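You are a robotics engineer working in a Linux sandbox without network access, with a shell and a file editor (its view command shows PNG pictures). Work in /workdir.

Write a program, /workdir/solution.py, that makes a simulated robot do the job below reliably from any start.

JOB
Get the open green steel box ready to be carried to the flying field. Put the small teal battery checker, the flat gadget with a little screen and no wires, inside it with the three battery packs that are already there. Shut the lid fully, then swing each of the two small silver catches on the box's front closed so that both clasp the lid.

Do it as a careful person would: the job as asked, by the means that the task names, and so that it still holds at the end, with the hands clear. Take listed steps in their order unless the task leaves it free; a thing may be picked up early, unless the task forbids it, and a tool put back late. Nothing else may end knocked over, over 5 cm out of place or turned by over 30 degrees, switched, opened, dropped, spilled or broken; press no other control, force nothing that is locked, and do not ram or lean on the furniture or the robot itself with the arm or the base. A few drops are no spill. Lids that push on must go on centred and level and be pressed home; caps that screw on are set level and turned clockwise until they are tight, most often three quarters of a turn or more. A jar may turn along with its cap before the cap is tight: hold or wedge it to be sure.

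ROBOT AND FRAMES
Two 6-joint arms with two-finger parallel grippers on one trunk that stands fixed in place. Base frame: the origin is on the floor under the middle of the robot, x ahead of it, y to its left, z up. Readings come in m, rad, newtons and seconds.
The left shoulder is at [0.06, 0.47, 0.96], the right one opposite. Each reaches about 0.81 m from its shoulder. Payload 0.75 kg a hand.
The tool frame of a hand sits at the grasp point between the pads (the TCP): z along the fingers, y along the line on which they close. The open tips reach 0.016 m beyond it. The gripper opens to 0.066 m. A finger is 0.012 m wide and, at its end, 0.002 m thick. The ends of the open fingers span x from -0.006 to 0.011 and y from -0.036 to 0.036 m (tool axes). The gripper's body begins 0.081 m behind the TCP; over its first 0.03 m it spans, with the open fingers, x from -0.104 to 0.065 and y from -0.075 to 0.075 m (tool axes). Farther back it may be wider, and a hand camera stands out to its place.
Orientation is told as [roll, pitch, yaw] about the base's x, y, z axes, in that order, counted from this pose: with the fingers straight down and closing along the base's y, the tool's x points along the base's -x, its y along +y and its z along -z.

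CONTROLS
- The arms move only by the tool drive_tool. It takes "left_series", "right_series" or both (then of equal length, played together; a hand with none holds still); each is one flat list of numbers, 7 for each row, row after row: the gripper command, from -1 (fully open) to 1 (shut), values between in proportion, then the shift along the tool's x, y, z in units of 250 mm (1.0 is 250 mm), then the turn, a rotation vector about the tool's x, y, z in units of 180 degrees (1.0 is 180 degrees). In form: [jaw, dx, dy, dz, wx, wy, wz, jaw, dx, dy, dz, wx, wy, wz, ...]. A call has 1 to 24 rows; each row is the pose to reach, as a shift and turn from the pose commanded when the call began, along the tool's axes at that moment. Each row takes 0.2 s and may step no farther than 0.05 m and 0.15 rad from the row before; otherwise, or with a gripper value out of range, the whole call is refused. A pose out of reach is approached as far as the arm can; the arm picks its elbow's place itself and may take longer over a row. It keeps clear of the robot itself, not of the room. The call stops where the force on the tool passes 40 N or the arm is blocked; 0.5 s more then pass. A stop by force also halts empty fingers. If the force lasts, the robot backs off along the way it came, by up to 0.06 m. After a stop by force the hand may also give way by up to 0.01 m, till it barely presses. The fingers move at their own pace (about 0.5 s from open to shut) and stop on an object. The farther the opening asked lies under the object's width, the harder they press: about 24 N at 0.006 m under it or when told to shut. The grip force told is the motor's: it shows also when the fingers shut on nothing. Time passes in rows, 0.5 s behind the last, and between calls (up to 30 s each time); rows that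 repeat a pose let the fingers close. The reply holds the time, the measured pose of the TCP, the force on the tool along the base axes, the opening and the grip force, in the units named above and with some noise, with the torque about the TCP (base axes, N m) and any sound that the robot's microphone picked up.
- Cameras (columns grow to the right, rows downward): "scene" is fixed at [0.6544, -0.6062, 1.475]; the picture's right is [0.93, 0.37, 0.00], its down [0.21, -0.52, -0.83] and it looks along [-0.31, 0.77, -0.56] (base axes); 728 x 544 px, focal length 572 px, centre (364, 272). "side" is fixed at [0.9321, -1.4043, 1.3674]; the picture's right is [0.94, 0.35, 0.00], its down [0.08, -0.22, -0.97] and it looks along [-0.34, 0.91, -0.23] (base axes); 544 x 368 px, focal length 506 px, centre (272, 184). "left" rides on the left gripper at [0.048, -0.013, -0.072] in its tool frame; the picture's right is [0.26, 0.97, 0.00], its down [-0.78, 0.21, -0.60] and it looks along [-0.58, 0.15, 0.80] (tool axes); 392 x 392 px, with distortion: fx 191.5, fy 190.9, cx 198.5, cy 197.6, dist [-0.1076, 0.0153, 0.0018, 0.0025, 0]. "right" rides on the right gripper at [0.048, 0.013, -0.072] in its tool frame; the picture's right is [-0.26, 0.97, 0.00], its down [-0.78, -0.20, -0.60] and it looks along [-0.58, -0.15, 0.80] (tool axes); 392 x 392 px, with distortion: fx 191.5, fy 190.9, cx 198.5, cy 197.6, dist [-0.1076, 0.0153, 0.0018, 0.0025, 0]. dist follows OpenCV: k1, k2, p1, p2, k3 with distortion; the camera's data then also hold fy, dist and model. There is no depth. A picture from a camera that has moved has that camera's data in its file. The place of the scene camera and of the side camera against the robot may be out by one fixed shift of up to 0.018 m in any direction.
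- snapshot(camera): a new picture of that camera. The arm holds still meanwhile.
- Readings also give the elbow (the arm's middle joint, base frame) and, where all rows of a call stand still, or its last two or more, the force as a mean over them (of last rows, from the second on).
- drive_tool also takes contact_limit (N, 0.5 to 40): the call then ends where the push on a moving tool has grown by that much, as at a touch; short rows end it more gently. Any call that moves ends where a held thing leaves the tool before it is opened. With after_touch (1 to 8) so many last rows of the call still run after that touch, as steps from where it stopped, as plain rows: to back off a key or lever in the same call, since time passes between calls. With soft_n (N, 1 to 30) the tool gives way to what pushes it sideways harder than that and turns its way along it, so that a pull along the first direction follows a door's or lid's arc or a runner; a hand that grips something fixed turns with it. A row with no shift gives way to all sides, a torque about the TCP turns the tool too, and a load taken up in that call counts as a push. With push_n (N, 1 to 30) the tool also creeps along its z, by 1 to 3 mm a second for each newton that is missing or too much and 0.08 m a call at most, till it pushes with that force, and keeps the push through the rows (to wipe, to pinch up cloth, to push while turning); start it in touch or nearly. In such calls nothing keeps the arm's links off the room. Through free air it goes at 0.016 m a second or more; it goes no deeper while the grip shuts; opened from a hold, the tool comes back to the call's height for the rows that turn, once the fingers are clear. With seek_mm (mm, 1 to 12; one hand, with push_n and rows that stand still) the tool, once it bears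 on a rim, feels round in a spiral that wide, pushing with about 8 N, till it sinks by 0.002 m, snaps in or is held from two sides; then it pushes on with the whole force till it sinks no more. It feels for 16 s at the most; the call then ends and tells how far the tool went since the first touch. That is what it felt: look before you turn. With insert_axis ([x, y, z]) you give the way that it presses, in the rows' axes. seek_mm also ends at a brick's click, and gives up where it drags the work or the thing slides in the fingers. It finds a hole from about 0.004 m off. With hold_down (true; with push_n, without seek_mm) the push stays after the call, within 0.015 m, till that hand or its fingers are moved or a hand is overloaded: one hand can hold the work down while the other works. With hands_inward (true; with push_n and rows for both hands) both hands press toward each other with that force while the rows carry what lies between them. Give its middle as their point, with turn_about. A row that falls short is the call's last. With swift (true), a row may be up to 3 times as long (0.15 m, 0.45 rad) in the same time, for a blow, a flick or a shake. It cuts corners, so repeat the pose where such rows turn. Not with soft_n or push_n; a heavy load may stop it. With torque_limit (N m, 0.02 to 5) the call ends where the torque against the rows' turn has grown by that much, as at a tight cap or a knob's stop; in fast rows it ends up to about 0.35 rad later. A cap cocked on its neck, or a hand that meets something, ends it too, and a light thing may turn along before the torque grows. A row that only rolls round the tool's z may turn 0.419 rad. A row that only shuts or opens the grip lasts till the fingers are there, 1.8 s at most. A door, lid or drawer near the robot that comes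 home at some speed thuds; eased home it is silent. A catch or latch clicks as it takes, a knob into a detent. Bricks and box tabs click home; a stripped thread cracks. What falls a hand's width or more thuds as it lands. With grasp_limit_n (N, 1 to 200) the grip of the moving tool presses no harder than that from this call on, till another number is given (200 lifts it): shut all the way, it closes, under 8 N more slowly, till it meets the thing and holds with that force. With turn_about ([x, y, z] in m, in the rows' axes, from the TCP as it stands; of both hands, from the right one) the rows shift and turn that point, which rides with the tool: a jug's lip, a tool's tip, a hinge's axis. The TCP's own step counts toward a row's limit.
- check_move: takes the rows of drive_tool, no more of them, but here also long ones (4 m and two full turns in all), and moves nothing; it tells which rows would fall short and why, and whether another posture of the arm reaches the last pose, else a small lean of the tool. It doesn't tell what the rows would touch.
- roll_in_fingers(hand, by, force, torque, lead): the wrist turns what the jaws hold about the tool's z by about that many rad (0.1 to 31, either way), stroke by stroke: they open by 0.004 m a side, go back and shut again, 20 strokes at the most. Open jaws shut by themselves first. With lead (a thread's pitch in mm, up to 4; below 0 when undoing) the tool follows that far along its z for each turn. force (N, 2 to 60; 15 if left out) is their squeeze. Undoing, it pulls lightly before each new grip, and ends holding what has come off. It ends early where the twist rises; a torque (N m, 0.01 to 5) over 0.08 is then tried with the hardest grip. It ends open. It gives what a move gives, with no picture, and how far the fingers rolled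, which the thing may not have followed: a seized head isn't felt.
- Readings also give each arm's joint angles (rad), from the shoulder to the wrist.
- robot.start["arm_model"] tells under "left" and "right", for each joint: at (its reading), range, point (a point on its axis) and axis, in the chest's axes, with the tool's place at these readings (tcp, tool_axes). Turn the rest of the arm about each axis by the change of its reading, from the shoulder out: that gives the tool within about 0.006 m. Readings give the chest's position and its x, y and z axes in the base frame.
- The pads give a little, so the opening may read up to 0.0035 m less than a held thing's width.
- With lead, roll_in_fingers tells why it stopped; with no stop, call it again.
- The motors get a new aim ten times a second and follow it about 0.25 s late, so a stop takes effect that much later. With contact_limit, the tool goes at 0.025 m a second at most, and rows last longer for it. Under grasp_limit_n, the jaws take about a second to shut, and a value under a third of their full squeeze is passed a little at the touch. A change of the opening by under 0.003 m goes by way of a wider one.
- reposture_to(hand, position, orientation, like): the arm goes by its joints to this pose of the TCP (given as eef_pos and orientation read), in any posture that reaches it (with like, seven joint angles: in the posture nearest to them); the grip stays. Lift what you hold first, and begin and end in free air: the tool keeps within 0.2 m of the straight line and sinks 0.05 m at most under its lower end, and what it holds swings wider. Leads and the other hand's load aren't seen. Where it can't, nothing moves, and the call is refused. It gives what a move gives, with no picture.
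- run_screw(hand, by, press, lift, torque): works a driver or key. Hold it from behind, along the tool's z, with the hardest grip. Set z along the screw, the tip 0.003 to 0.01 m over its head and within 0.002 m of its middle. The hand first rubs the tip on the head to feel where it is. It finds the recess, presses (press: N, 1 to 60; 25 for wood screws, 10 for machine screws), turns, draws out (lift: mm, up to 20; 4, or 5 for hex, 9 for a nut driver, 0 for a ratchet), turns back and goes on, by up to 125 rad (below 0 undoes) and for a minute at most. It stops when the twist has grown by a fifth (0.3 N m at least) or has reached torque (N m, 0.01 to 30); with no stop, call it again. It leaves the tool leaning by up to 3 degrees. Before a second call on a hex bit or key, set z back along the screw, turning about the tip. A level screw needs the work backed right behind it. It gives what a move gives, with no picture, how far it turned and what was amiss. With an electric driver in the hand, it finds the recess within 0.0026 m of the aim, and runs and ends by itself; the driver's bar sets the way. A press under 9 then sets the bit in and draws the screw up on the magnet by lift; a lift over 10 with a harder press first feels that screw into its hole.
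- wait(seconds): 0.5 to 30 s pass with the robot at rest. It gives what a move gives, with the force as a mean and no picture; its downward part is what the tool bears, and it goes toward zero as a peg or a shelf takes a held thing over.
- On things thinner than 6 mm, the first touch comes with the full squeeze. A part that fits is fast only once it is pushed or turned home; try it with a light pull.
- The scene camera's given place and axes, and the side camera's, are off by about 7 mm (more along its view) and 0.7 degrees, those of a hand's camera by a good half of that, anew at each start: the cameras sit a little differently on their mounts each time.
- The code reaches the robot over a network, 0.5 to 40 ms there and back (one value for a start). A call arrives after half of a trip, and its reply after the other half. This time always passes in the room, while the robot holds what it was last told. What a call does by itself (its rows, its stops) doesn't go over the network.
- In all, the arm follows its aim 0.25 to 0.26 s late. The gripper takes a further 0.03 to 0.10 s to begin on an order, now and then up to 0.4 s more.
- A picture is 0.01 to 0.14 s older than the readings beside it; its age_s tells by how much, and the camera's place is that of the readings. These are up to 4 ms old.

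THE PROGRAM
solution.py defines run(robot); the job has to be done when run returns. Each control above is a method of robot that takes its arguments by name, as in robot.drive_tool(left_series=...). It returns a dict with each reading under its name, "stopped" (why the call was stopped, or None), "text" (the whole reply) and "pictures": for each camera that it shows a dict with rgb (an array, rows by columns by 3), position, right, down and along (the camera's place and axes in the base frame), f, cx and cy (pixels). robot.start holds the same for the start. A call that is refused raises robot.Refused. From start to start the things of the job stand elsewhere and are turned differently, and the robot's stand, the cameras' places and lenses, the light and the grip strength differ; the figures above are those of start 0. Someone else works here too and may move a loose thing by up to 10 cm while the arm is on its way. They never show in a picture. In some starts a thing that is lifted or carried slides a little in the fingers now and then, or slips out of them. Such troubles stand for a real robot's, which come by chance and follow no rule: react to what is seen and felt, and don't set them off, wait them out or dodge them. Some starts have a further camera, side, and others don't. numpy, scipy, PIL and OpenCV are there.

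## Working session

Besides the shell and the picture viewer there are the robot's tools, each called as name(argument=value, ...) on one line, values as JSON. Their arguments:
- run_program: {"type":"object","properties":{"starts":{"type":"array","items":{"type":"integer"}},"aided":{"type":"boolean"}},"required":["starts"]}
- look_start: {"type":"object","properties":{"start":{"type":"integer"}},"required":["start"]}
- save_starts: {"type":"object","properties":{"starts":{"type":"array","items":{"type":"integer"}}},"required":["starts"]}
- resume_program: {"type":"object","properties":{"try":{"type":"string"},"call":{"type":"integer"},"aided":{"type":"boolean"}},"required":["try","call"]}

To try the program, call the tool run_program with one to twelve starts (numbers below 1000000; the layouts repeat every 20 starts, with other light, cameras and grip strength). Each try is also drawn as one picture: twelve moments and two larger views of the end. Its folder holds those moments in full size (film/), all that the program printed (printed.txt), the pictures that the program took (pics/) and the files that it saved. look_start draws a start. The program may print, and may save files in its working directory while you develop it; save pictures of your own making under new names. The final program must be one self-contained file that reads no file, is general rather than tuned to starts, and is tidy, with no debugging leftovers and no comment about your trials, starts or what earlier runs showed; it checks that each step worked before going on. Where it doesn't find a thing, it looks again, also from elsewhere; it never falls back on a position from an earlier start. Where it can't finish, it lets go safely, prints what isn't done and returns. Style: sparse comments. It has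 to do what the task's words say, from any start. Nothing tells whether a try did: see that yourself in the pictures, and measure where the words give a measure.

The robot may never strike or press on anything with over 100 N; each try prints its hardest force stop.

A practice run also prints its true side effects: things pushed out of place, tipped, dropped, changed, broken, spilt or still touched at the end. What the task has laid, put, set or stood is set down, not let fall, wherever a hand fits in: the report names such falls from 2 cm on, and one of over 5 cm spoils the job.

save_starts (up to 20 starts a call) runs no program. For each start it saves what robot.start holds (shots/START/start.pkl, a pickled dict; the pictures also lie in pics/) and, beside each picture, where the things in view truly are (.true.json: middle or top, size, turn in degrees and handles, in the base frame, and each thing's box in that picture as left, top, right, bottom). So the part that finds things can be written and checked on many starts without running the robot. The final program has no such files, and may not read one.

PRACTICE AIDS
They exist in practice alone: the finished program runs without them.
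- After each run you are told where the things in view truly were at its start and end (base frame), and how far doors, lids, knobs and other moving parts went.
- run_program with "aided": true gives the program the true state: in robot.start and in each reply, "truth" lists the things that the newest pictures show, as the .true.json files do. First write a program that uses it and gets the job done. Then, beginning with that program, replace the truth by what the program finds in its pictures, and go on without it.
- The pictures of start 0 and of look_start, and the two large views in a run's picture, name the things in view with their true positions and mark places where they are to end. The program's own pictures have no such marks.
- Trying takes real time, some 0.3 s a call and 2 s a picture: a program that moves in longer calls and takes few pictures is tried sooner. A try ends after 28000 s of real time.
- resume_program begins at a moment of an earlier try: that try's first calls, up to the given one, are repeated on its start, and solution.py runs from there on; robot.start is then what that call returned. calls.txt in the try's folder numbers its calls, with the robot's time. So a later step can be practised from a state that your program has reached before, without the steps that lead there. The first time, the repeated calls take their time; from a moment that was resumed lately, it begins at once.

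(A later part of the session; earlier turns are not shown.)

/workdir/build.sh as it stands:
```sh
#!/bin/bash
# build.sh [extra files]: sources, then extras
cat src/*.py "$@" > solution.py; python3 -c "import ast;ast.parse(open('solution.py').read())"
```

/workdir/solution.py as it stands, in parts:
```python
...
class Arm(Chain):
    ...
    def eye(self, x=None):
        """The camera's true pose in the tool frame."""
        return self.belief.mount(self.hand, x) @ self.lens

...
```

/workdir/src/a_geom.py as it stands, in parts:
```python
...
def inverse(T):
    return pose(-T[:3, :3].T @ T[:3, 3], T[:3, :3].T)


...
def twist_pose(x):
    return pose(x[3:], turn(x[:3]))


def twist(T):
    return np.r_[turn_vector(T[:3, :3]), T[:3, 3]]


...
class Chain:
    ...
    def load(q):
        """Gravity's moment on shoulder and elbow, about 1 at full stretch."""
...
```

```bash
cd /workdir; cat src/e_arm.py src/f_plans.py
```

```text
# ------------------------------------------------------------------ motion

REST = np.array([0, -0.25, 1.55, 0, 1.84, 0])


def strain(path):
    """A cost for postures that are stretched, folded, near a joint's end or near the wrist's dead point."""
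    q = np.array(path)
    room = np.minimum(q - LOW, HIGH - q).min(0)
    return np.maximum(0.3 - room, 0).sum() * 2 + max(0.45 - q[:, 4].min(), 0) * 3


class Arm(Chain):
    """Drives one arm to true poses, making up for its offsets, sag and joint friction."""

    def __init__(self, robot, hand, room):
        super().__init__(robot.start, hand)
        self.robot, self.room, self.belief = robot, room, room.belief
        room.arms.append(self)
        self.reply = robot.start
        self.q = self.measured(self.reading(robot.start), self.joints(robot.start))
        self.slack = np.zeros(6)
        self.opening = FULL_OPEN
        self.held = None
        self.lens = inverse(self.reading(robot.start)) @ View(robot.start["pictures"][hand]).pose
        self.finger_views = []

    def measured(self, T, near):
        q = self.solve(T, near)
        return near if q is None or near[2] < 0.3 else near + wrap(q - near)

    def friction(self, q):
        return (np.array([2.6, 2.5, 6.5, 2.1, 4.5, 3.3]) + self.load(q) * [0, 20.4, 2.5, 0, 0, 0]) * 1e-3

    def sag(self, q):
        return self.load(q) * [0, -0.027, -0.0093, 0, 0, 0]

    def tool(self, q=None, x=None):
        q = self.q if q is None else q
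        return self.forward(q + self.belief.offsets(self.hand, q, x))

    def eye(self, x=None):
        """The camera's true pose in the tool frame."""
        return self.belief.mount(self.hand, x) @ self.lens

    def camera(self, x=None):
        return self.tool(x=x) @ self.eye(x)

    @property
    def other(self):
        return self.room.arms[1 - self.room.arms.index(self)]

    @property
    def width(self):
        return self.reply[self.hand + "_gripper_width"]

    @property
    def gripping(self):
        return self.opening == 0 and 0.036 < self.width < 0.056

    def hold(self, C):
        """Note the checker at C as held, its +x end being the free one."""
        self.held = inverse(self.tool()) @ C
        if carry(inverse(self.held), FINGERTIP)[0] > 0:
            self.held = self.held @ ABOUT

    def body(self, q=None, touching=False):
        """Points on the hand, its load and the links, with their radii."""
        q = self.q if q is None else q
        T = self.tool(q)
        local = [GRIPPER, fingers(self.width)[:, 6 * touching:].reshape(-1, 3)]
        if self.held is not None and not touching:
            local.append(rim(-CHECKER, CHECKER, self.held))
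        hand, elbow = carry(T, np.vstack(local)), self.elbow(q)
        links = np.linspace(carry(T, -Z * HAND), elbow, 9)
        return np.vstack([hand, links]), np.r_[np.zeros(len(hand)), np.full(len(links), 0.042)]

    def look(self):
        view = View(self.robot.snapshot(camera=self.hand)["pictures"][self.hand])
        q = self.measured(view.pose @ inverse(self.lens), self.q)
        self.slack, self.q = self.slack + self.q - q, q
        return self.place_view(view)

    def place_view(self, view):
        """Give a picture its true camera pose; the first ones of the open hand show how the camera sits."""
        if self.width > FULL_OPEN - 0.002 and len(self.finger_views) < 3:
            self.finger_views.append(view)
            M, spot = inverse(self.lens), np.array([0, 0, 0.005])
            seen = carry(M, spot + finger_shift(self.finger_views, M, self.width))
            noise = 0.004 / len(self.finger_views)**1.5
            self.belief.update(lambda x: carry(inverse(self.eye(x)), spot) - seen, np.eye(3) * noise**2)
        view.pose = self.camera()
        view.hidden = finger_mask(view, inverse(self.eye()), self.width)
        return view

    def drive(self, path, rest=1, touch=False):
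        """Play a path of joint readings, a row each. Returns why it stopped, or None."""
        aims, last, slack = [self.q + self.slack + self.sag(self.q)], self.q, self.slack
        for q in path:
            play = self.friction(q)
            slack = np.clip(slack + 10 * (q - last), -play, play)
            if len(aims) == 1:
                aims.append(last + slack + self.sag(last))
            aims.append(q + slack + self.sag(q))
            last = q
        poses = [self.forward(aims[0])]
        for q in aims[1:]:
            poses += line(poses[-1], self.forward(q), 0.047, 0.14)
        poses += [poses[-1]] * rest
        jaw = float(np.clip(1 - 2 * self.opening / FULL_OPEN, -1, 1))
        before, stopped = self.q, None
        for first in range(0, len(poses) - 1, 24):
            rows = []
            for T in poses[first + 1:first + 25]:
                d = twist(inverse(poses[first]) @ T)
                rows += [jaw, *(d[3:] / 0.25).tolist(), *(d[:3] / np.pi).tolist()]
            try:
                self.reply = self.robot.drive_tool(**{self.hand + "_series": rows})
                stopped = self.reply["stopped"]
            except self.robot.Refused as refusal:
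                stopped = str(refusal)
            if stopped:
                break
        self.q = self.measured(self.reading(self.reply), self.joints(self.reply))
        self.slack = np.zeros(6) if stopped else wrap(aims[-1] - self.sag(self.q) - self.q)
        if not touch and not stopped:
            play = self.friction(self.q)
            sliding = (np.abs(self.q - before) > 0.006) & (np.abs(slack) > 0.99 * self.friction(last))
            self.slack = np.where(sliding, slack, np.clip(self.slack, -play, play))
        if self.held is not None and not self.gripping:
            self.held = None
            raise Dropped(self.tool()[:3, 3])
        return stopped

    def joint_path(self, poses, near=None):
        """Joint readings that put the tool truly at these poses without a jump, or None."""
        path = []
        for T in poses:
            q = self.solve(T, near)
            if q is None:
                return None
            q = q - self.belief.offsets(self.hand, q)
            if (q < LOW).any() or (q > HIGH).any() or (path and np.abs(q - near).max() > 0.9):
                return None
            path.append(q)
            near = q
        return path

    def follow(self, poses, touch=False):
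        path = self.joint_path(poses, self.q)
        if path is None:
            raise Trouble(f"the {self.hand} arm cannot reach")
        if self.drive(path, touch=touch) and not touch:
            raise Trouble(f"the {self.hand} arm was stopped")

    def move(self, T, step=0.015, touch=False):
        self.follow(line(self.tool(), T, step), touch)

    def grip(self, opening):
        self.opening = opening
        self.drive([], rest=4, touch=True)

    def swing(self, postures):
        path = []
        for a, b in zip([self.q] + postures, postures):
            reach = np.linalg.norm(self.forward(a)[:3, 3] - self.forward(b)[:3, 3])
            path += list(np.linspace(a, b, int(max(reach / 0.03, np.abs(b - a).max() / 0.1)) + 2)[1:])
        return path

    def travel(self, goal):
        """Go to a posture by a way that is clear."""
        self.belief.loosen_arm(self.hand, 0.002)
        ends = [self.q, goal]
        gaps = [self.room.clearance(self, q) - 0.004 for q in ends]
        places = [self.forward(q)[:3, 3] for q in ends]

        def clear(q, margin):
            away = np.linalg.norm(self.forward(q)[:3, 3] - places, axis=1)
            return self.room.clearance(self, q) >= min(margin, *(gaps + 8 * margin * away))

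        def raised(q, by):
            path = self.joint_path([shifted(self.tool(q), Z * by)], q)
            return path or [q - [0, by / 0.6, 0, 0, 0, 0]]

        ways = [[]] + [way for by in (0.06, 0.15) for way in (
            raised(self.q, by), raised(goal, by), raised(self.q, by) + raised(goal, by))]
        high = [np.r_[q[0], REST[1:3], q[3:]] for q in ends]
        ways += [raised(self.q, by) + high + raised(goal, by) for by in (0.06, 0.15)]
        chance = np.random.default_rng(0)
        ways += [[np.clip(q + chance.normal(0, 0.3, 6), LOW, HIGH) for q in ends] for _ in range(150)]
        for margin, way in itertools.product((0.03, 0.012), ways):
            path = self.swing(way + [goal])
            if all(clear(q, margin) for q in path):
                if self.drive(path):
                    raise Trouble(f"the {self.hand} arm was stopped on its way")
                return
        raise Trouble(f"the {self.hand} arm has no clear way")

    def withdraw(self):
        """Open an empty hand and draw it back from whatever it is close to."""
        if self.held is None and self.opening < FULL_OPEN:
            self.grip(FULL_OPEN)
        if self.held is None and self.room.clearance(self, self.q) < 0.03:
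            ways = [self.joint_path(line(self.tool(), T), self.q)
                    for T in (backed(self.tool(), 0.05), shifted(self.tool(), Z * 0.05))]
            self.drive(max((way for way in ways if way), default=[], key=lambda way: self.room.clearance(self, way[-1])))

    def park(self):
        if np.abs(self.q - REST).max() > 0.1:
            self.travel(REST)

    def best(self, options, margin, touching=False, gap=None):
        """Of (cost, poses, ...) options the one this arm does best: (cost, joint path, option), or None."""
        ranked = []
        for option in options:
            path = self.joint_path(option[1])
            if path and min(q[4] for q in path) > 0.12:
                ranked.append((option[0] + strain(path) + 0.03 * np.abs(path[0] - self.q).sum(), path, option))
        gap = gap or (lambda path, option: min(self.room.clearance(self, q, touching) for q in path))
        best = None
        for cost, path, option in sorted(ranked, key=lambda item: item[0]):
            if best and cost >= best[0]:
                break
            free = gap(path, option)
            cost += 60 * max(margin + 0.012 - free, 0)
            if free >= margin and (not best or cost < best[0]):
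                best = cost, path, option
        return best

    def viewpoint(self, target, way, reach):
        """A posture from which the camera sees a point clear of the fingers, looking about this way."""
        ray, options = unit((-0.27, 0, 1)), []
        for lean in itertools.product(np.tan(np.radians(np.arange(-45, 46, 15))), repeat=2):
            for yaw in np.arange(12) * np.pi / 6:
                R = axes((*lean, -1), turn(Z * yaw)[:, 0])
                cost = 4 * np.linalg.norm(R @ ray - unit(way))
                if cost < 3:
                    options += [(cost + 10 * abs(far - reach), [pose(target - R @ (ray * far + self.lens[:3, 3]), R)])
                                for far in (reach, reach + 0.06)]
        return self.best(options, 0.025)

    def face(self, target, way, reach):
        found = self.viewpoint(target, way, reach)
        if found:
            self.travel(found[1][0])
            return self.look()


# ------------------------------------------------------------------- plans

ABOUT = pose(R=turn(Z * np.pi))
GRASPS = list(itertools.product(np.radians([0, 10, 20, 30, 35, 40, 45, 50]), (1, -1)))


def backed(T, by):
    return T @ pose(-Z * by)


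def grasp_pose(pitch, flip, skew=0.0, roll=0.0):
    """In the checker's frame: the hand across its -x end, leaning out over that end."""
    R = turn(Z * skew) @ turn(X * roll) @ axes((np.sin(pitch), 0, -np.cos(pitch)), -X * flip)
    tips = (-0.015, 0, 0.005 + 0.003 * np.sin(pitch) + 0.025 * abs(roll) - CHECKER[2])
    return pose(tips - R @ FINGERTIP, R)


def hover(T):
    return shifted(backed(T, 0.03), Z * 0.035)


def resting_pose(held, x, yaw, tilt):
    """In the box's frame: the hand, midway between front and back, with the checker on the free floor."""
    T = pose(R=turn(Y * tilt)) @ inverse(held)
    T = pose(R=turn(Z * (yaw + np.arctan(T[0, 1] / T[1, 1])))) @ T
    lowest = carry(T @ held, corners(0.001 - CHECKER, CHECKER - 0.001))[:, 2].min()
    return shifted(T, (x, -backed(T, 0.09)[1, 3], 0.004 - lowest))


def descent(T):
    return [shifted(T, Z * height) for height in (0.14, 0.07, 0.03, 0)]


def plan_place(arm, held, margin=0.005):
    B, options = arm.belief.box(), []
    for x, yaw, tilt in itertools.product((0.105, 0.1, 0.095), np.radians([0, -8, 8]), np.radians([0, 8, 15, -8, -15])):
        options.append((4 * abs(tilt) + abs(yaw) + 50 * (0.105 - x), descent(B @ resting_pose(held, x, yaw, tilt))))
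    return arm.best(options, margin, True)


def plan_put_back(arm, C):
    """A way to lay the held checker where it lay before, or else into the box with less room to spare."""
    options = [(abs(np.sin(yaw)), descent(C @ pose(Z * 0.002, turn(Z * yaw)) @ inverse(arm.held)))
               for yaw in np.arange(18) * np.pi / 9]
    return arm.best(options, 0.005, True) or plan_place(arm, arm.held, -0.004)


def place_costs(arm):
    """For each grasp with which an arm can lay the checker into the box, how well it does so."""
    plans = {grasp: plan_place(arm, inverse(grasp_pose(*grasp))) for grasp in GRASPS}
    return {grasp: plan[0] for grasp, plan in plans.items() if plan}


def taking_costs(giver, costs):
    """Of a taker's grasps those that fit beside the giver's hand, which is given in the checker's frame."""
    hand = np.vstack([GRIPPER, fingers(FULL_OPEN)[:, 2:].reshape(-1, 3)])
    gaps = {grasp: cdist(carry(giver, hand), carry(ABOUT @ grasp_pose(*grasp), hand)).min() for grasp in costs}
    return {grasp: costs[grasp] + 60 * max(0.035 - gap, 0) for grasp, gap in gaps.items() if gap > 0.015}


def onward_costs(arm, costs):
    """For each grasp of an arm, how well the checker gets into the box, if need be through the other hand."""
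    onward = dict(costs[arm])
    for grasp in set(GRASPS) - set(onward):
        taking = taking_costs(grasp_pose(*grasp), costs[arm.other])
        if taking:
            onward[grasp] = 4 + min(taking.values())
    return onward


def plan_pick(arm, C, onward):
    options = []
    for grasp, end, skew, roll in itertools.product(onward, (np.eye(4), ABOUT), np.radians([0, -10, 10, -20, 20]),
                                                    np.radians([0, -5, 5])):
        G = end @ grasp_pose(*grasp, skew, roll)
        options.append((onward[grasp] + 0.5 * grasp[0] + 8 * skew**2 + 8 * abs(roll), [hover(C @ G), C @ G], G))
    return arm.best(options, 0.012, True)


def awkwardness(arm, C):
    """A cost for a checker that lies far off and crosswise, or close by the box."""
    away = (C[:3, 3] - arm.shoulder)[:2]
    far, crosswise = np.linalg.norm(away), abs(np.sin(heading(C[:3, 0]) - heading(away)))
    beside = (np.abs(carry(inverse(arm.belief.box()), C[:3, 3])) - BOX)[:2].max()
    return (2 * np.arcsin(crosswise) * np.clip((far - 0.52) / 0.1, 0, 1.3) + 20 * max(far - 0.66, 0)
            + 20 * max(0.09 - beside, 0))


def plan_drag(arm, C, view):
    """A stroke of the shut fingertips on the checker's top that draws it to where it is easier to grip."""
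    away, starts, options = unit((C[:3, 3] - arm.shoulder) * [1, 1, 0]), [], []
    near_side = np.clip(-0.04 * away @ C[:3, :3], 0.008 - CHECKER, CHECKER - 0.008) * [1, 1, 0]
    for pitch, aside, flip, share in itertools.product(np.radians([10, 25, 35, 45, 50, 54]), np.radians([0, -30, 30]),
                                                       (1, -1), (0, 0.5, 1)):
        R = axes(turn(Z * aside) @ away * np.sin(pitch) - Z * np.cos(pitch), away * flip)
        tip = min(fingers(0)[0, 0] @ R.T, key=lambda corner: corner[2])
        first = pose(carry(C, share * near_side + Z * CHECKER[2]) - tip, R)
        if arm.joint_path([shifted(first, -0.01 * Z)]):
            starts.append((pitch / 2 + share / 2, first))
    for yaw, length in itertools.product(np.arange(18) * np.pi / 9, (0.03, 0.05, 0.07, 0.09)):
        way = turn(Z * yaw) @ away
        gain = awkwardness(arm, C) - awkwardness(arm, shifted(C, way * length))
        ahead = C[:3, 3] + way * (length + 0.035) - Z * CHECKER[2]
        if gain > 0.2 and not any(view.off_bench(ahead + np.cross(Z, way) * aside) for aside in (-0.03, 0, 0.03)):
            for cost, first in starts:
                last = shifted(first, way * length)
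                options.append((cost + 8 * length - 2 * gain, [hover(first), first, last, shifted(last, 0.05 * Z)]))
    return arm.best(options, 0.008, True)


def plan_handover(giver, costs):
    """Where in the air the hands meet: (cost, taker's path, (cost, poses, giver's path, taker's grasp))."""
    taker, room, B = giver.other, giver.room, giver.belief.box()
    taking = taking_costs(inverse(giver.held), costs[taker])
    across, options = heading(taker.shoulder - giver.shoulder), []
    for x, y, z, yaw, tilt in itertools.product((0.05, 0.13, 0.21, 0.28), (-0.06, 0), (0.12, 0.17, 0.22),
                                                np.radians(np.arange(-60, 61, 15)), np.radians([0, -20, 20])):
        C = pose(carry(B, (x, y, z)), turn(Z * (across + yaw)) @ turn(Y * tilt))
        T = C @ inverse(giver.held)
        path = giver.joint_path([T, backed(T, 0.06)])
        if not path:
            continue
        for grasp in sorted(taking, key=taking.get)[:2]:
            G = ABOUT @ grasp_pose(*grasp)
            options.append((taking[grasp] + strain(path) + abs(tilt) + 4 * z - 2 * x, [backed(C @ G, 0.06), C @ G], path, G))

    def gap(path, option):
        far = giver.body(option[2][0])
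        return min(room.clearance(giver, option[2][0], other=taker.body(REST)) - 0.01,
                   *(room.clearance(taker, q, True, other=far) for q in path))

    return taker.best(options, 0.012, gap=gap)


def fork_opening(slopes):
    slope = np.abs(slopes).max()
    return min((0.024 + 0.016 * np.tan(slope)) / np.cos(slope), FULL_OPEN)


def fork_pose(angle, slopes, lean, flip):
    """In the box's frame: the hand astride the lid's tab. Past upright, the lower finger bears the lid."""
    slope = np.interp(angle, (0.1, LID_OPEN), slopes[::-1])
    depth = np.interp(angle, (0.1, 0.25), (0.0115, 0.017))
    opening = fork_opening(slopes)
    play = (opening * np.cos(slope) - depth * abs(np.tan(slope))) / 2
    rise = np.interp(angle, (1.2, LID_OPEN), (play, 0)) - depth * np.tan(slope) / 2
    tips = TAB + (0.008 * np.sin(lean), depth + opening / 2 * abs(np.sin(slope)), rise)
    R = axes((np.tan(lean), np.cos(slope), -np.sin(slope)), X * flip)
    return lid_pose(angle) @ pose(tips - R @ FINGERTIP, R)


def catch_push(side, angle, tilt, lean, flip, out):
    """In the box's frame: the open hand with one fingertip on the thumb fin of a catch at this angle."""
    R = axes((side * np.tan(lean), np.tan(tilt), -1), Y * flip)
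    finger = -side * np.sign(R[0, 1]) * Y * FULL_OPEN / 2
    return pose(carry(catch_pose(side, angle), (-side * 0.0015, -out, -0.019)) - R @ (FINGERTIP + finger), R)


def plan_lid(arm):
    B, room, options = arm.belief.box(), arm.room, []
    angles = np.minimum(np.radians([105, 80, 60, 40, 20, 8, 0]), room.lid)
    for lean, first, last, flip in itertools.product(np.radians(np.arange(-50, 51, 10)), np.radians([-50, -40, -30, -15, 0, 15]),
                                                     np.radians([25, 35, 45, 52]), (1, -1)):
        way = (first, last), lean, flip
        poses = [B @ fork_pose(angle, *way) for angle in angles]
        options.append((abs(lean) / 2 + abs(first + 0.1) + 2 * abs(last - 0.7),
                        [backed(poses[0], 0.05), *poses, backed(poses[-1], 0.05)], way))
    lids = [room.lid, *angles, 0]
    return arm.best(options, 0.006, gap=lambda path, _: min(room.clearance(arm, q, True, a) for q, a in zip(path, lids)))


def plan_catch(arm, side):
    B, options = arm.belief.box(), []
    for way in itertools.product(np.radians([20, 25, 30, 35, 40]), np.radians(np.arange(-25, 46, 10)), (1, -1), (0.012, 0.0155)):
        poses = [B @ catch_push(side, angle, *way) for angle in np.radians([85, 40, -10])]
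        options.append((2 * abs(way[0] - 0.5) + abs(way[1] - 0.2) + 80 * way[3], [backed(poses[0], 0.07), *poses], way))
    return arm.best(options, 0.002, True) or arm.best(options, -0.003, True)
```

```bash
cd /workdir; ./build.sh dev/hook.py; cat dev/st.py; cat dev/ed.py; ls runs | tail -20
```

```text
"""st PREFIX: one line of statistics per try"""
from dev.cur import *
for d in sorted(glob.glob(f'/workdir/runs/{sys.argv[1]}*')):
    st,log=pickle.load(open(d+'/log.pkl','rb'));N=open(d+'/notes.txt').read().split('\n')
    F=max(np.linalg.norm(r[h+'_ft_force']) for n,k,r in log if n=='drive_tool' for h in HANDS if h+'_series' in k)
    tilt=max([t['tilt'] for n,k,r in log for t in r.get('truth',[]) if t['name']=='battery checker'] or [-1])
    sur=[float(l.split()[-1]) for l in N if 'surprise' in l]
    print(d.split('/')[-1],'F %.0f'%F,'tilt',tilt,'sur %.1f'%max(sur),'ang',[l.split()[-1][:4] for l in N if 'angle' in l],[l[:70] for l in N if 'heard' in l or 'stopped' in l or 'trouble' in l or 'nudge' in l])
def sub(f,a,b):
    f='/workdir/src/'+f;s=open(f).read();assert s.count(a)==1,(f,a,s.count(a));open(f,'w').write(s.replace(a,b))
def between(f,a,b,new):
    f='/workdir/src/'+f;s=open(f).read();i=s.index(a);j=s.index(b,i) if b else len(s);open(f,'w').write(s[:i]+new+s[j:])
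011_start7
012_start7
013_start11
013_start12
013_start2
013_start3
013_start4
014_start13
014_start15
014_start5
014_start8
014_start9
015_start20
015_start21
015_start27
015_start34
015_start36
015_start37
015_start38
015_start39
```

run_program(starts=[41,46,30], aided=true)

```text
start 41: the program ran to its end; ended at 150 s after 63 calls; force stops 0; side effects: none; picture: runs/016_start41/film.png
truly, at the start (base frame, m): battery checker middle [0.429, -0.525, 0.761], turned -176.0 degrees; battery safety box middle [0.338, -0.291, 0.805], turned -83.0 degrees; safety box lid middle [0.455, -0.276, 0.952], turned to 105.0 degrees (shut 0.0, open 105.0); left box catch middle [0.228, -0.211, 0.823], turned to 60.0 degrees (shut 0.0, open 60.0); right box catch middle [0.251, -0.396, 0.823], turned to 60.0 degrees (shut 0.0, open 60.0); red battery wire middle [0.318, -0.297, 0.761]; black battery wire middle [0.328, -0.296, 0.761]; battery pack middle [0.312, -0.221, 0.77], turned -82.0 degrees; orange pack's plug middle [0.329, -0.34, 0.757], turned -172.0 degrees; red battery wire middle [0.355, -0.277, 0.761]; black battery wire middle [0.365, -0.276, 0.761]; purple pack's plug middle [0.366, -0.321, 0.757], turned -173.0 degrees; battery pack middle [0.352, -0.21, 0.765], turned -83.0 degrees; red battery wire middle [0.393, -0.261, 0.761]; black battery wire middle [0.404, -0.26, 0.761]; green pack's plug middle [0.403, -0.305, 0.757], turned -174.0 degrees
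truly, at the end (base frame, m): battery checker middle [0.363, -0.393, 0.764], turned 9.0 degrees; battery safety box middle [0.346, -0.292, 0.805], turned -81.0 degrees; safety box lid middle [0.343, -0.292, 0.862], turned to -0.0 degrees (shut 0.0, open 105.0); left box catch middle [0.233, -0.214, 0.827], turned to 0.0 degrees (shut 0.0, open 60.0); right box catch middle [0.263, -0.4, 0.827], turned to 0.0 degrees (shut 0.0, open 60.0); pitch stick middle [0.589, -0.434, 0.804], turned to 0.0 degrees (shut -25.0, open 25.0); throttle stick middle [0.571, -0.348, 0.802], turned to -25.0 degrees (shut -25.0, open 25.0); pitch stick gimbal middle [0.589, -0.434, 0.786], turned to -0.0 degrees (shut -22.0, open 22.0); battery pack middle [0.56, -0.515, 0.764], turned -4.0 degrees
truly, parts that move: safety box lid turns from 0 (shut) to 105 (open) degrees: 105 at the start, -0 to 105 on the way, -0 at the end; left box catch turns from 0 (shut) to 60 (open) degrees: 60 at the start, -0 to 60 on the way, 0 at the end; right box catch turns from 0 (shut) to 60 (open) degrees: 60 at the start, -0 to 60 on the way, 0 at the end; pitch stick turns from -25 (shut) to 25 (open) degrees: 0 at the start, 0 to 0 on the way, 0 at the end; pitch stick gimbal turns from -22 (shut) to 22 (open) degrees: -0 at the start, -0 to -0 on the way, -0 at the end; throttle stick turns from -25 (shut) to 25 (open) degrees: -25 at the start, -25 to -25 on the way, -25 at the end; throttle stick gimbal turns from -22 (shut) to 22 (open) degrees: -0 at the start, -0 to -0 on the way, -0 at the end
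The checker is in the box; lid and catches are shut.

start 46: the program ran to its end; ended at 239 s after 91 calls; force stops 0; side effects: none; picture: runs/016_start46/film.png
truly, at the start (base frame, m): battery checker middle [0.656, -0.16, 0.761], turned -42.0 degrees; battery safety box middle [0.502, 0.042, 0.805], turned -45.0 degrees; safety box lid middle [0.585, 0.126, 0.952], turned to 105.0 degrees (shut 0.0, open 105.0); left box catch middle [0.366, 0.038, 0.823], turned to 60.0 degrees (shut 0.0, open 60.0); right box catch middle [0.498, -0.094, 0.823], turned to 60.0 degrees (shut 0.0, open 60.0); battery pack middle [0.438, 0.082, 0.77], turned -44.0 degrees; battery pack middle [0.463, 0.115, 0.765], turned -45.0 degrees; battery pack middle [0.488, 0.148, 0.765], turned -46.0 degrees; red battery wire middle [0.49, 0.025, 0.761]
truly, at the end (base frame, m): battery checker middle [0.576, -0.037, 0.764], turned 45.0 degrees; battery safety box middle [0.501, 0.043, 0.805], turned -45.0 degrees; safety box lid middle [0.5, 0.041, 0.862], turned to -0.0 degrees (shut 0.0, open 105.0); left box catch middle [0.364, 0.04, 0.827], turned to 0.0 degrees (shut 0.0, open 60.0); right box catch middle [0.498, -0.094, 0.827], turned to 0.0 degrees (shut 0.0, open 60.0); yellow propeller middle [0.415, 0.5, 0.784], turned -45.0 degrees; rear right motor middle [0.427, 0.494, 0.772], turned to -0.0 degrees (shut 0.0, open 360.0); carton lid middle [0.296, 0.722, 0.844], turned to -0.0 degrees (shut 0.0, open 150.0); front battery strap middle [0.505, 0.55, 0.796], turned to 0.0 degrees (shut -20.0, open 20.0); rear battery strap middle [0.48, 0.579, 0.786], turned to 0.0 degrees (shut -20.0, open 20.0); racing drone middle [0.494, 0.567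, 0.782], turned 73.0 degrees; purple propeller middle [0.488, 0.659, 0.784], turned -45.0 degrees; front right motor middle [0.554, 0.456, 0.772], turned to -0.0 degrees (shut 0.0, open 360.0); rear left motor middle [0.476, 0.666, 0.772], turned to -0.0 degrees (shut 0.0, open 360.0); parts carton middle [0.293, 0.723, 0.796], turned 83.0 degrees
truly, parts that move: safety box lid turns from 0 (shut) to 105 (open) degrees: 105 at the start, -0 to 105 on the way, -0 at the end; left box catch turns from 0 (shut) to 60 (open) degrees: 60 at the start, -0 to 60 on the way, 0 at the end; right box catch turns from 0 (shut) to 60 (open) degrees: 60 at the start, -0 to 60 on the way, 0 at the end; rear right motor turns from 0 (shut) to 360 (open) degrees: -0 at the start, -0 to -0 on the way, -0 at the end; carton lid turns from 0 (shut) to 150 (open) degrees: -0 at the start, -0 to -0 on the way, -0 at the end; front battery strap turns from -20 (shut) to 20 (open) degrees: 0 at the start, 0 to 0 on the way, 0 at the end; rear battery strap turns from -20 (shut) to 20 (open) degrees: 0 at the start, 0 to 0 on the way, 0 at the end; rear left motor turns from 0 (shut) to 360 (open) degrees: -0 at the start, -0 to -0 on the way, -0 at the end
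The checker is in the box; lid and catches are shut.

start 30: the program ran to its end; ended at 170 s after 66 calls; force stops 0; side effects: none; picture: runs/016_start30/film.png
truly, at the start (base frame, m): battery checker middle [0.501, -0.341, 0.761], turned 50.0 degrees; battery safety box middle [0.445, 0.005, 0.805], turned -91.0 degrees; safety box lid middle [0.563, 0.002, 0.952], turned to 105.0 degrees (shut 0.0, open 105.0); left box catch middle [0.348, 0.1, 0.823], turned to 60.0 degrees (shut 0.0, open 60.0); right box catch middle [0.344, -0.086, 0.823], turned to 60.0 degrees (shut 0.0, open 60.0); battery pack middle [0.43, 0.078, 0.77], turned -90.0 degrees; red battery wire middle [0.424, 0.002, 0.761]; black battery wire middle [0.434, 0.001, 0.761]; battery pack middle [0.471, 0.083, 0.765], turned -91.0 degrees; red battery wire middle [0.464, 0.016, 0.761]; orange pack's plug middle [0.429, -0.043, 0.757], turned 180.0 degrees; black battery wire middle [0.474, 0.016, 0.761]
truly, at the end (base frame, m): battery checker middle [0.444, -0.101, 0.764], turned -2.0 degrees; battery safety box middle [0.445, 0.005, 0.805], turned -91.0 degrees; safety box lid middle [0.442, 0.005, 0.862], turned to -0.0 degrees (shut 0.0, open 105.0); left box catch middle [0.348, 0.102, 0.827], turned to 0.0 degrees (shut 0.0, open 60.0); right box catch middle [0.343, -0.087, 0.827], turned to -0.0 degrees (shut 0.0, open 60.0)
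truly, parts that move: safety box lid turns from 0 (shut) to 105 (open) degrees: 105 at the start, -0 to 105 on the way, -0 at the end; left box catch turns from 0 (shut) to 60 (open) degrees: 60 at the start, -0 to 60 on the way, 0 at the end; right box catch turns from 0 (shut) to 60 (open) degrees: 60 at the start, -0 to 60 on the way, -0 at the end; pitch stick turns from -25 (shut) to 25 (open) degrees: 0 at the start, 0 to 0 on the way, 0 at the end; pitch stick gimbal turns from -22 (shut) to 22 (open) degrees: -0 at the start, -0 to -0 on the way, -0 at the end; radio power switch turns from -18 (shut) to 18 (open) degrees: -18 at the start, -18 to -18 on the way, -18 at the end; throttle stick turns from -25 (shut) to 25 (open) degrees: -25 at the start, -25 to -25 on the way, -25 at the end; throttle stick gimbal turns from -22 (shut) to 22 (open) degrees: -0 at the start, -0 to -0 on the way, -0 at the end
The checker is in the box; lid and catches are shut.
```

```bash
cd /workdir; python3 -m dev.st 016; tail -32 runs/016_start41/notes.txt; cat dev/tr.py
```

```text
016_start30 F 32 tilt 6 sur 8.3 ang ['57.0', '-1.0', '57.0', '-1.0'] []
016_start41 F 22 tilt 7 sur 6.9 ang ['None', '57.0', '0.0', '59.9', '-2.0'] []
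016_start46 F 36 tilt 3 sur 2.6 ang ['59.9', '-1.0', '59.9', '-1.0'] ["[61] None ['heard: thud']"]
[21] box right 0.80 193
[21]    miss [-2.5 -7.2 -4.7  1.7  0.1 -1.5] surprise 1.3
[24] at right [ 3.1 -1.1  8.6  0.5 -0.0  0.6] [2.7, 1.3, 10.8]
[28] lying 1.00 76 [ 349.7 -394.5  757.4] yaw 97 ([0.353, -0.393, 0.764], 7.0, 0)
[28] lying 1.00 76 [ 349.7 -394.5  757.6] yaw -83 ([0.353, -0.393, 0.764], 7.0, 0)
[32] lids [178, 134, 127, 278]
[32] box right 0.83 334
[32]    miss [-5.2 -2.0 -3.5  0.5  0.0 -0.5] surprise 0.9
[32] lid right ((np.float64(-0.5235987755982988), np.float64(0.7853981633974483)), np.float64(0.17453292519943295), 1)
[40] lids [291, 186, 172, 158]
[40] box right 0.98 296
[40]    miss [-5.2 -3.5  6.5 -1.1 -1.8  1.7] surprise 2.2
[43] box right 0.63 226
[43]    miss [-5.5 -7.1  4.5 -0.1 -0.9  1.9] surprise 2.1
[43] angle -1 None
[45] box right 0.89 247
[45]    miss [-2.7  4.1 -2.1  0.2 -0.7  0.3] surprise 0.9
[45] angle -1 57.00000000000001
[45] catch right (np.float64(0.4363323129985824), np.float64(0.08726646259971647), -1, 0.012)
[48] at right [15.3 -1.6 -2.9  0.5 -4.7  2.0] [-1.2, -18.4, 4.3]
[49] None ["right hand out of reach, approached as far as the arm can: row 4 (row 4: the arm would meet the robot's body; short by 0.004 m and 0.0 rad)"]
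[52] box right 0.63 219
[52]    miss [-2.5 -5.6  5.0 -0.2 -0.4  1.0] surprise 1.3
[52] angle -1 0.0
[55] box right 0.90 264
[55]    miss [ 1.2 -0.1 -0.7  0.7  0.6 -0.1] surprise 0.5
[55] angle 1 59.99999999999999
[55] catch right (np.float64(0.4363323129985824), np.float64(0.6108652381980153), -1, 0.012)
[58] at right [-5.3 -4.3 16.5 -3.3  2.5  0.9] [2.4, 14.3, -5.9]
[62] box right 0.92 275
[62]    miss [ -0.1   1.3 -27.5  -2.0  -8.0  -0.1] surprise 6.9
[62] angle 1 -2.0
"""tr RUN first last [thing]: tool and true thing by call"""
from dev.cur import *
run,a,b=sys.argv[1],int(sys.argv[2]),int(sys.argv[3]);name=sys.argv[4] if len(sys.argv)>4 else 'battery checker'
st,log=log_of(run)
for k in range(a,min(b,len(log))+1):
    n,kw,r=log[k-1];t=[(t['centre'],t.get('yaw'),t.get('tilt'),t.get('now')) for t in r.get('truth',[]) if t['name']==name]
    if n=='drive_tool':
        h='left' if 'left_series' in kw else 'right';print(k,r['clock'],h,len(kw[h+'_series'])//7,r[h+'_eef_pos'],r[h+'_gripper_width'],r[h+'_ft_force'],t,r['stopped'] or '')
    else: print(k,kw.get('camera'),t)
```

View /workdir/runs/016_start41/film.png

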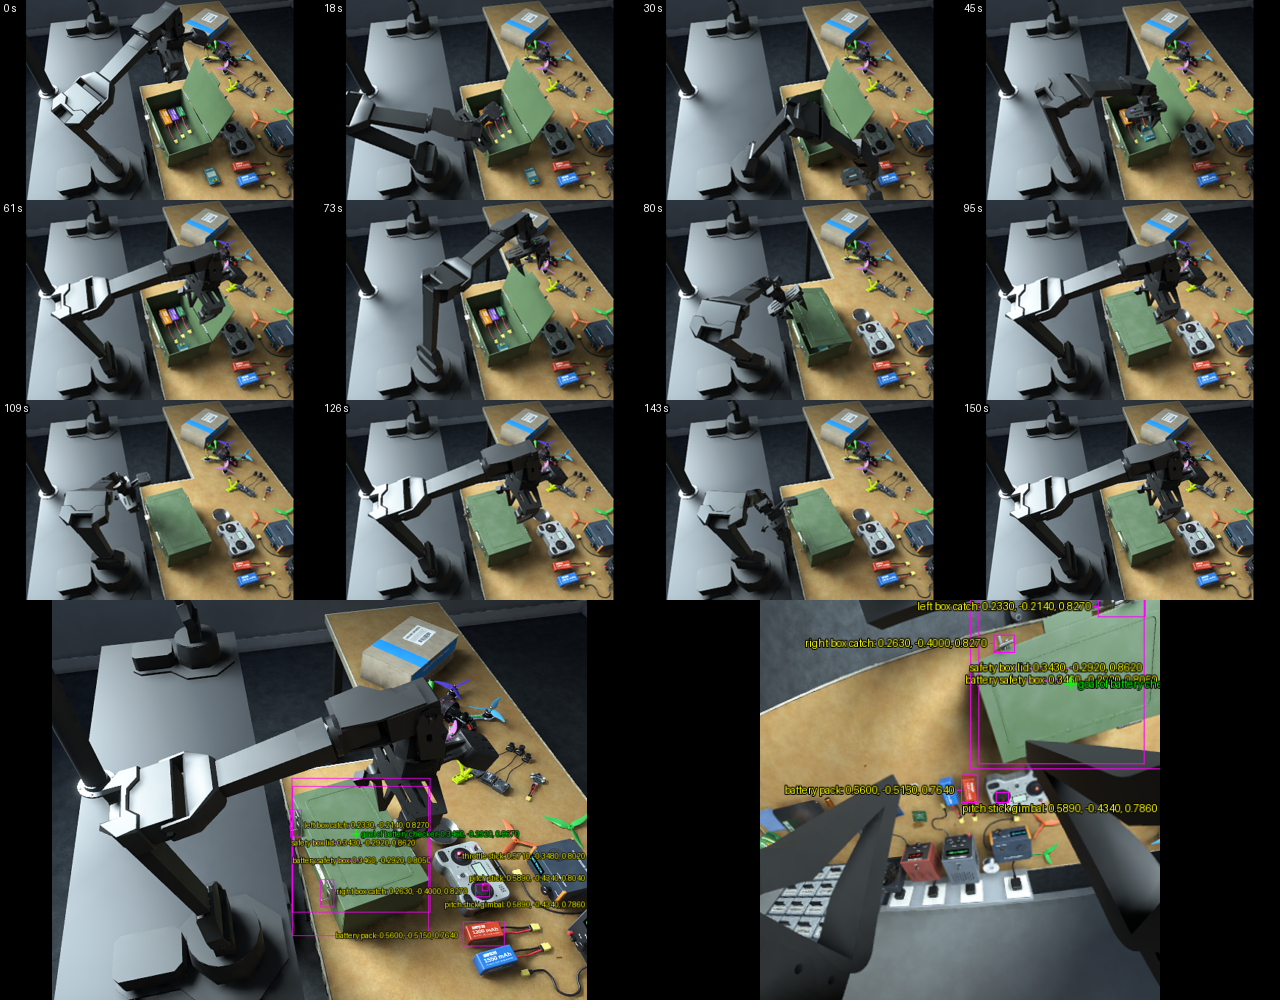

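```bash
cd /workdir; grep -n "^\[5[2-9]\]\|^\[6[0-9]\]" runs/016_start46/notes.txt; python3 -m dev.tr 016_start46 54 66 "safety box lid"; python3 -m dev.tr 016_start41 55 63 "battery safety box"
```

```text
37:[56] lids [183, 139, 147, 315]
38:[56] box left 0.86 369
39:[56]    miss [-0.8 -1.7 -0.7  0.3  0.4  0.4] surprise 0.3
40:[56] lid left ((np.float64(0.0), np.float64(0.6108652381980153)), np.float64(0.6981317007977318), -1)
41:[61] None ['heard: thud']
42:[65] lids [289, 215, 189, 176]
43:[65] box left 0.91 319
44:[65]    miss [ 2.9  0.2  2.5 -0.7 -0.7  0.8] surprise 0.9
54 133.6 left 24 [0.4344, 0.1284, 1.0447] 0.0658 [-12.1, 17.8, -6.1] [([0.585, 0.126, 0.952], None, None, 105.0)] 
55 135.6 left 7 [0.362, -0.0041, 0.9854] 0.0658 [-6.2, 19.2, -1.5] [([0.585, 0.126, 0.952], None, None, 105.0)] 
56 left [([0.585, 0.126, 0.952], None, None, 105.0)]
57 141.9 left 24 [0.5163, 0.1059, 1.0818] 0.0427 [15.5, -12.5, 4.3] [([0.585, 0.126, 0.952], None, None, 105.0)] 
58 145.0 left 13 [0.5906, 0.1748, 1.0926] 0.0427 [-13.3, 4.6, -3.2] [([0.585, 0.126, 0.952], None, None, 105.0)] 
59 146.8 left 6 [0.6044, 0.1431, 1.0614] 0.0427 [-24.8, 12.6, -8.0] [([0.585, 0.126, 0.952], None, None, 105.0)] 
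60 152.1 left 24 [0.4376, -0.0156, 0.9277] 0.043 [-5.9, 13.0, 1.3] [([0.503, 0.043, 0.887], None, None, 15.2)] 
61 157.5 left 24 [0.4294, -0.0271, 0.8753] 0.0427 [-2.1, 7.7, 4.1] [([0.5, 0.04, 0.862], None, None, -0.0)] 
62 158.4 left 2 [0.4282, -0.027, 0.872] 0.0427 [-4.5, 12.9, 3.1] [([0.5, 0.04, 0.862], None, None, -0.0)] 
63 160.2 left 6 [0.3814, -0.027, 0.894] 0.0658 [7.6, -21.3, -7.8] [([0.5, 0.04, 0.862], None, None, -0.0)] 
64 165.0 left 21 [0.3231, -0.0521, 0.9243] 0.0658 [-4.3, 24.4, -1.0] [([0.5, 0.04, 0.862], None, None, -0.0)] 
65 left [([0.5, 0.04, 0.862], None, None, -0.0)]
66 170.9 left 24 [0.3869, 0.4262, 1.1292] 0.0658 [15.1, -3.9, 8.2] [([0.5, 0.04, 0.862], None, None, -0.0)] 
55 right [([0.338, -0.291, 0.805], -83.0, 0, None)]
56 134.0 right 10 [0.2015, -0.3589, 0.9045] 0.0657 [1.4, 9.8, -3.3] [([0.338, -0.291, 0.805], -83.0, 0, None)] 
57 136.0 right 7 [0.2303, -0.3914, 0.8529] 0.0655 [-7.9, 4.5, 11.3] [([0.342, -0.291, 0.805], -82.0, 0, None)] 
58 139.4 right 14 [0.2375, -0.4137, 0.8323] 0.0659 [2.4, 14.3, -5.9] [([0.346, -0.292, 0.805], -81.0, 0, None)] 
59 140.9 right 5 [0.2238, -0.4118, 0.8335] 0.0657 [6.7, 8.6, -9.5] [([0.346, -0.292, 0.805], -81.0, 0, None)] 
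60 142.8 right 7 [0.1914, -0.3775, 0.8864] 0.0657 [1.4, 1.0, -9.0] [([0.346, -0.292, 0.805], -81.0, 0, None)] 
61 145.8 right 12 [0.1606, -0.3189, 0.9132] 0.0657 [2.8, -10.6, -0.4] [([0.346, -0.292, 0.805], -81.0, 0, None)] 
62 right [([0.346, -0.292, 0.805], -81.0, 0, None)]
63 150.4 right 19 [0.3333, -0.4686, 1.1479] 0.0657 [3.1, 1.0, -6.0] [([0.346, -0.292, 0.805], -81.0, 0, None)] 
```

```bash
cd /workdir; cat dev/cur.py; cat runs/016_start46/calls.txt | sed -n 55,66p | cut -c1-150; python3 - <<'E'
import pickle,numpy as np
st,log=pickle.load(open('/workdir/runs/016_start46/log.pkl','rb'))
np.set_printoptions(precision=1,suppress=True,linewidth=200)
for k in (60,61,62):
    r=np.array(log[k-1][1]['left_series']).reshape(-1,7)
    print(k);print(np.c_[r[:,1:4]*250,r[:,4:]*180][-26:] if k>60 else np.c_[r[:,1:4]*250,r[:,4:]*180][-4:])
E
```

```text
import glob,pickle,json,time,sys
exec(''.join(open(f).read() for f in sorted(glob.glob('/workdir/src/*.py'))),globals())
np.set_printoptions(precision=1,suppress=True,linewidth=200,floatmode='fixed')
def truth0(i):
    th={}
    for f in glob.glob(f'/workdir/shots/{i}/pics/*.true.json'):
        for t in json.load(open(f))['things']: th.setdefault(t['name'],t)
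    return th
def start_of(i): return pickle.load(open(f'/workdir/shots/{i}/start.pkl','rb'))
def log_of(r): return pickle.load(open(glob.glob(f'/workdir/runs/{r}*')[0]+'/log.pkl','rb'))
55 135.6 s drive_tool
56 135.6 s snapshot
57 141.9 s drive_tool
58 145.0 s drive_tool
59 146.8 s drive_tool
60 152.1 s drive_tool
61 157.5 s drive_tool
62 158.4 s drive_tool
63 160.2 s drive_tool
64 165.0 s drive_tool
65 165.0 s snapshot
66 170.9 s drive_tool
60
[[ 104.1 -177.8  109.9  -36.7    2.3   31.4]
 [ 113.1 -181.2  119.8  -38.7    2.3   33.1]
 [ 122.2 -183.5  129.9  -40.7    2.3   34.7]
 [ 127.5 -186.5  139.   -42.6    1.8   36.2]]
61
[[  2.2 -10.8   4.2  -2.   -0.2   1.5]
 [  5.6 -22.4   8.1  -4.   -0.1   3.1]
 [  6.3 -24.4   8.8  -4.4  -0.1   3.4]
 [  6.7 -25.7   9.3  -4.6  -0.1   3.6]
 [  7.1 -27.    9.8  -4.8  -0.1   3.8]
 [  7.6 -28.3  10.3  -5.1  -0.1   4. ]
 [  8.  -29.5  10.8  -5.3  -0.1   4.2]
 [  8.5 -30.8  11.4  -5.5  -0.1   4.4]
 [  9.1 -32.   12.1  -5.9  -0.1   4.7]
 [  9.7 -33.3  12.8  -6.2  -0.1   5. ]
 [ 10.4 -34.5  13.6  -6.6  -0.1   5.3]
 [ 11.  -35.7  14.4  -6.9  -0.1   5.6]
 [ 11.7 -36.9  15.1  -7.3  -0.1   5.9]
 [ 12.4 -38.1  15.9  -7.6  -0.1   6.1]
 [ 13.  -39.2  16.7  -8.   -0.    6.4]
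 [ 13.7 -40.4  17.5  -8.3  -0.    6.7]
 [ 14.4 -41.6  18.3  -8.7  -0.    7. ]
 [ 15.1 -42.7  19.1  -9.   -0.    7.3]
 [ 15.8 -43.9  19.9  -9.4  -0.    7.6]
 [ 16.5 -45.   20.7  -9.7  -0.    7.9]
 [ 17.2 -46.1  21.5 -10.1  -0.    8.2]
 [ 17.9 -47.3  22.3 -10.4  -0.    8.5]
 [ 18.6 -48.4  23.2 -10.8  -0.    8.8]
 [ 19.4 -49.5  24.  -11.1   0.    9.1]]
62
[[ 0.5 -1.3  0.6 -0.4  0.   0.3]
 [ 0.5 -1.3  0.6 -0.4  0.   0.3]]
```

```bash
cd /workdir; cat src/a_geom.py > solution.py; cat >> solution.py <<'E'
import pickle
def run(robot):
    st,log=pickle.load(open('/workdir/runs/016_start46/log.pkl','rb'))
    r=np.array(log[60][1]['left_series']).reshape(-1,7)
    P=[np.eye(4)]+[twist_pose(np.r_[x[4:]*np.pi,x[1:4]*.25]) for x in r]
    for k in range(0,24,2):
        rows=[]
        for T in P[k+1:k+3]:
            d=twist(inverse(P[k])@T);rows+=[float(r[0,0]),*(d[3:]/.25).tolist(),*(d[:3]/np.pi).tolist()]
        a=robot.drive_tool(left_series=rows)
        s=robot.snapshot(camera='left')
        print(k+2,a['left_eef_pos'],[t.get('now') for t in s['truth'] if t['name']=='safety box lid'],[l for l in a['text'].split('\n') if 'heard' in l])
E
```

```text
(no output)
```

resume_program(try="016_start46", call=60, aided=true)

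```text
start 46: the program ran to its end; ended at 164 s after 24 calls; force stops 0; side effects: none; picture: runs/017_start46/film.png
truly, at the start (base frame, m): battery checker middle [0.656, -0.16, 0.761], turned -42.0 degrees; battery safety box middle [0.502, 0.042, 0.805], turned -45.0 degrees; safety box lid middle [0.585, 0.126, 0.952], turned to 105.0 degrees (shut 0.0, open 105.0); left box catch middle [0.366, 0.038, 0.823], turned to 60.0 degrees (shut 0.0, open 60.0); right box catch middle [0.498, -0.094, 0.823], turned to 60.0 degrees (shut 0.0, open 60.0); battery pack middle [0.438, 0.082, 0.77], turned -44.0 degrees; battery pack middle [0.463, 0.115, 0.765], turned -45.0 degrees; battery pack middle [0.488, 0.148, 0.765], turned -46.0 degrees; red battery wire middle [0.49, 0.025, 0.761]
truly, at the end (base frame, m): battery checker middle [0.577, -0.037, 0.764], turned 45.0 degrees; battery safety box middle [0.502, 0.042, 0.805], turned -45.0 degrees; safety box lid middle [0.5, 0.04, 0.862], turned to -0.0 degrees (shut 0.0, open 105.0); left box catch middle [0.366, 0.038, 0.823], turned to 60.0 degrees (shut 0.0, open 60.0); right box catch middle [0.498, -0.094, 0.823], turned to 60.0 degrees (shut 0.0, open 60.0); battery pack middle [0.438, 0.082, 0.77], turned -44.0 degrees; battery pack middle [0.463, 0.115, 0.765], turned -45.0 degrees; battery pack middle [0.488, 0.148, 0.765], turned -46.0 degrees; steel parts dish middle [0.658, 0.156, 0.759], turned -45.0 degrees; throttle stick middle [0.72, 0.087, 0.802], turned to -25.0 degrees (shut -25.0, open 25.0); throttle stick gimbal middle [0.726, 0.094, 0.786], turned to -0.0 degrees (shut -22.0, open 22.0); radio controller middle [0.767, 0.076, 0.769], turned -39.0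 degrees; pitch stick middle [0.794, 0.038, 0.804], turned to 0.0 degrees (shut -25.0, open 25.0); pitch stick gimbal middle [0.794, 0.038, 0.786], turned to -0.0 degrees (shut -22.0, open 22.0); battery pack middle [0.831, -0.039, 0.764], turned 41.0 degrees
truly, parts that move: safety box lid turns from 0 (shut) to 105 (open) degrees: 105 at the start, -0 to 105 on the way, -0 at the end; left box catch turns from 0 (shut) to 60 (open) degrees: 60 at the start, 60 to 60 on the way, 60 at the end; right box catch turns from 0 (shut) to 60 (open) degrees: 60 at the start, 60 to 60 on the way, 60 at the end; rear right motor turns from 0 (shut) to 360 (open) degrees: -0 at the start, -0 to -0 on the way, -0 at the end; carton lid turns from 0 (shut) to 150 (open) degrees: -0 at the start, -0 to -0 on the way, -0 at the end; front battery strap turns from -20 (shut) to 20 (open) degrees: 0 at the start, 0 to 0 on the way, 0 at the end; rear battery strap turns from -20 (shut) to 20 (open) degrees: 0 at the start, 0 to 0 on the way, 0 at the end; rear left motor turns from 0 (shut) to 360 (open) degrees: -0 at the start, -0 to -0 on the way, -0 at the end
2 [0.4315, -0.0216, 0.9043] [7.6] []
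4 [0.4306, -0.022, 0.9004] [6.4] []
6 [0.4304, -0.0224, 0.8976] [5.5] []
8 [0.4301, -0.0228, 0.8943] [4.6] []
10 [0.4298, -0.0234, 0.8917] [3.8] []
12 [0.4295, -0.0243, 0.8879] [2.7] []
14 [0.4301, -0.0254, 0.8881] [2.7] []
16 [0.429, -0.0252, 0.8852] [1.9] []
18 [0.4283, -0.025, 0.8793] [0.1] []
20 [0.4289, -0.0257, 0.8788] [-0.0] []
22 [0.4272, -0.0267, 0.8774] [-0.0] []
24 [0.4274, -0.0258, 0.8735] [-0.0] []
```

```bash
cd /workdir; cat dev/again.py; cp -r src dev/src_before_tidy; awk 'length>118 {print FILENAME": "FNR": "length}' src/*.py
```

```text
"""Replay a try offline with its own solution.py up to a call; returns the namespace and the job."""
import glob,pickle,sys,os,numpy as np,gc
class Done(BaseException): pass
def again(run,upto=None):
    d=glob.glob(f'/workdir/runs/{run}*')[0];st,log=pickle.load(open(d+'/log.pkl','rb'));src=open(d+'/solution.py').read();src=src[:src.index('import pickle as _pk')]
    ns={'note':lambda *a:None};exec(src,ns);jobs=[];init=ns['Job'].__init__
    def spy(self,r): jobs.append(self);init(self,r)
    ns['Job'].__init__=spy
    class Rb:
        start=st;Refused=Exception;k=0
        def __getattr__(s,n):
            def g(**kw):
                if s.k>=(len(log) if upto is None else upto): raise Done
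                assert log[s.k][0]==n,(s.k,n);s.k+=1;return log[s.k-1][2]
            return g
    try: ns['run'](Rb())
    except Done: pass
    except ns['Trouble'] as e: print('Trouble',e)
    return ns,jobs[0]
src/d_zroom.py: 28: 119
src/e_arm.py: 206: 121
src/f_plans.py: 36: 120
src/f_plans.py: 125: 125
src/f_plans.py: 162: 129
src/f_plans.py: 169: 121
src/f_plans.py: 174: 129
src/f_plans.py: 176: 120
src/g_job.py: 330: 119
src/g_job.py: 358: 126
src/g_job.py: 422: 119
```

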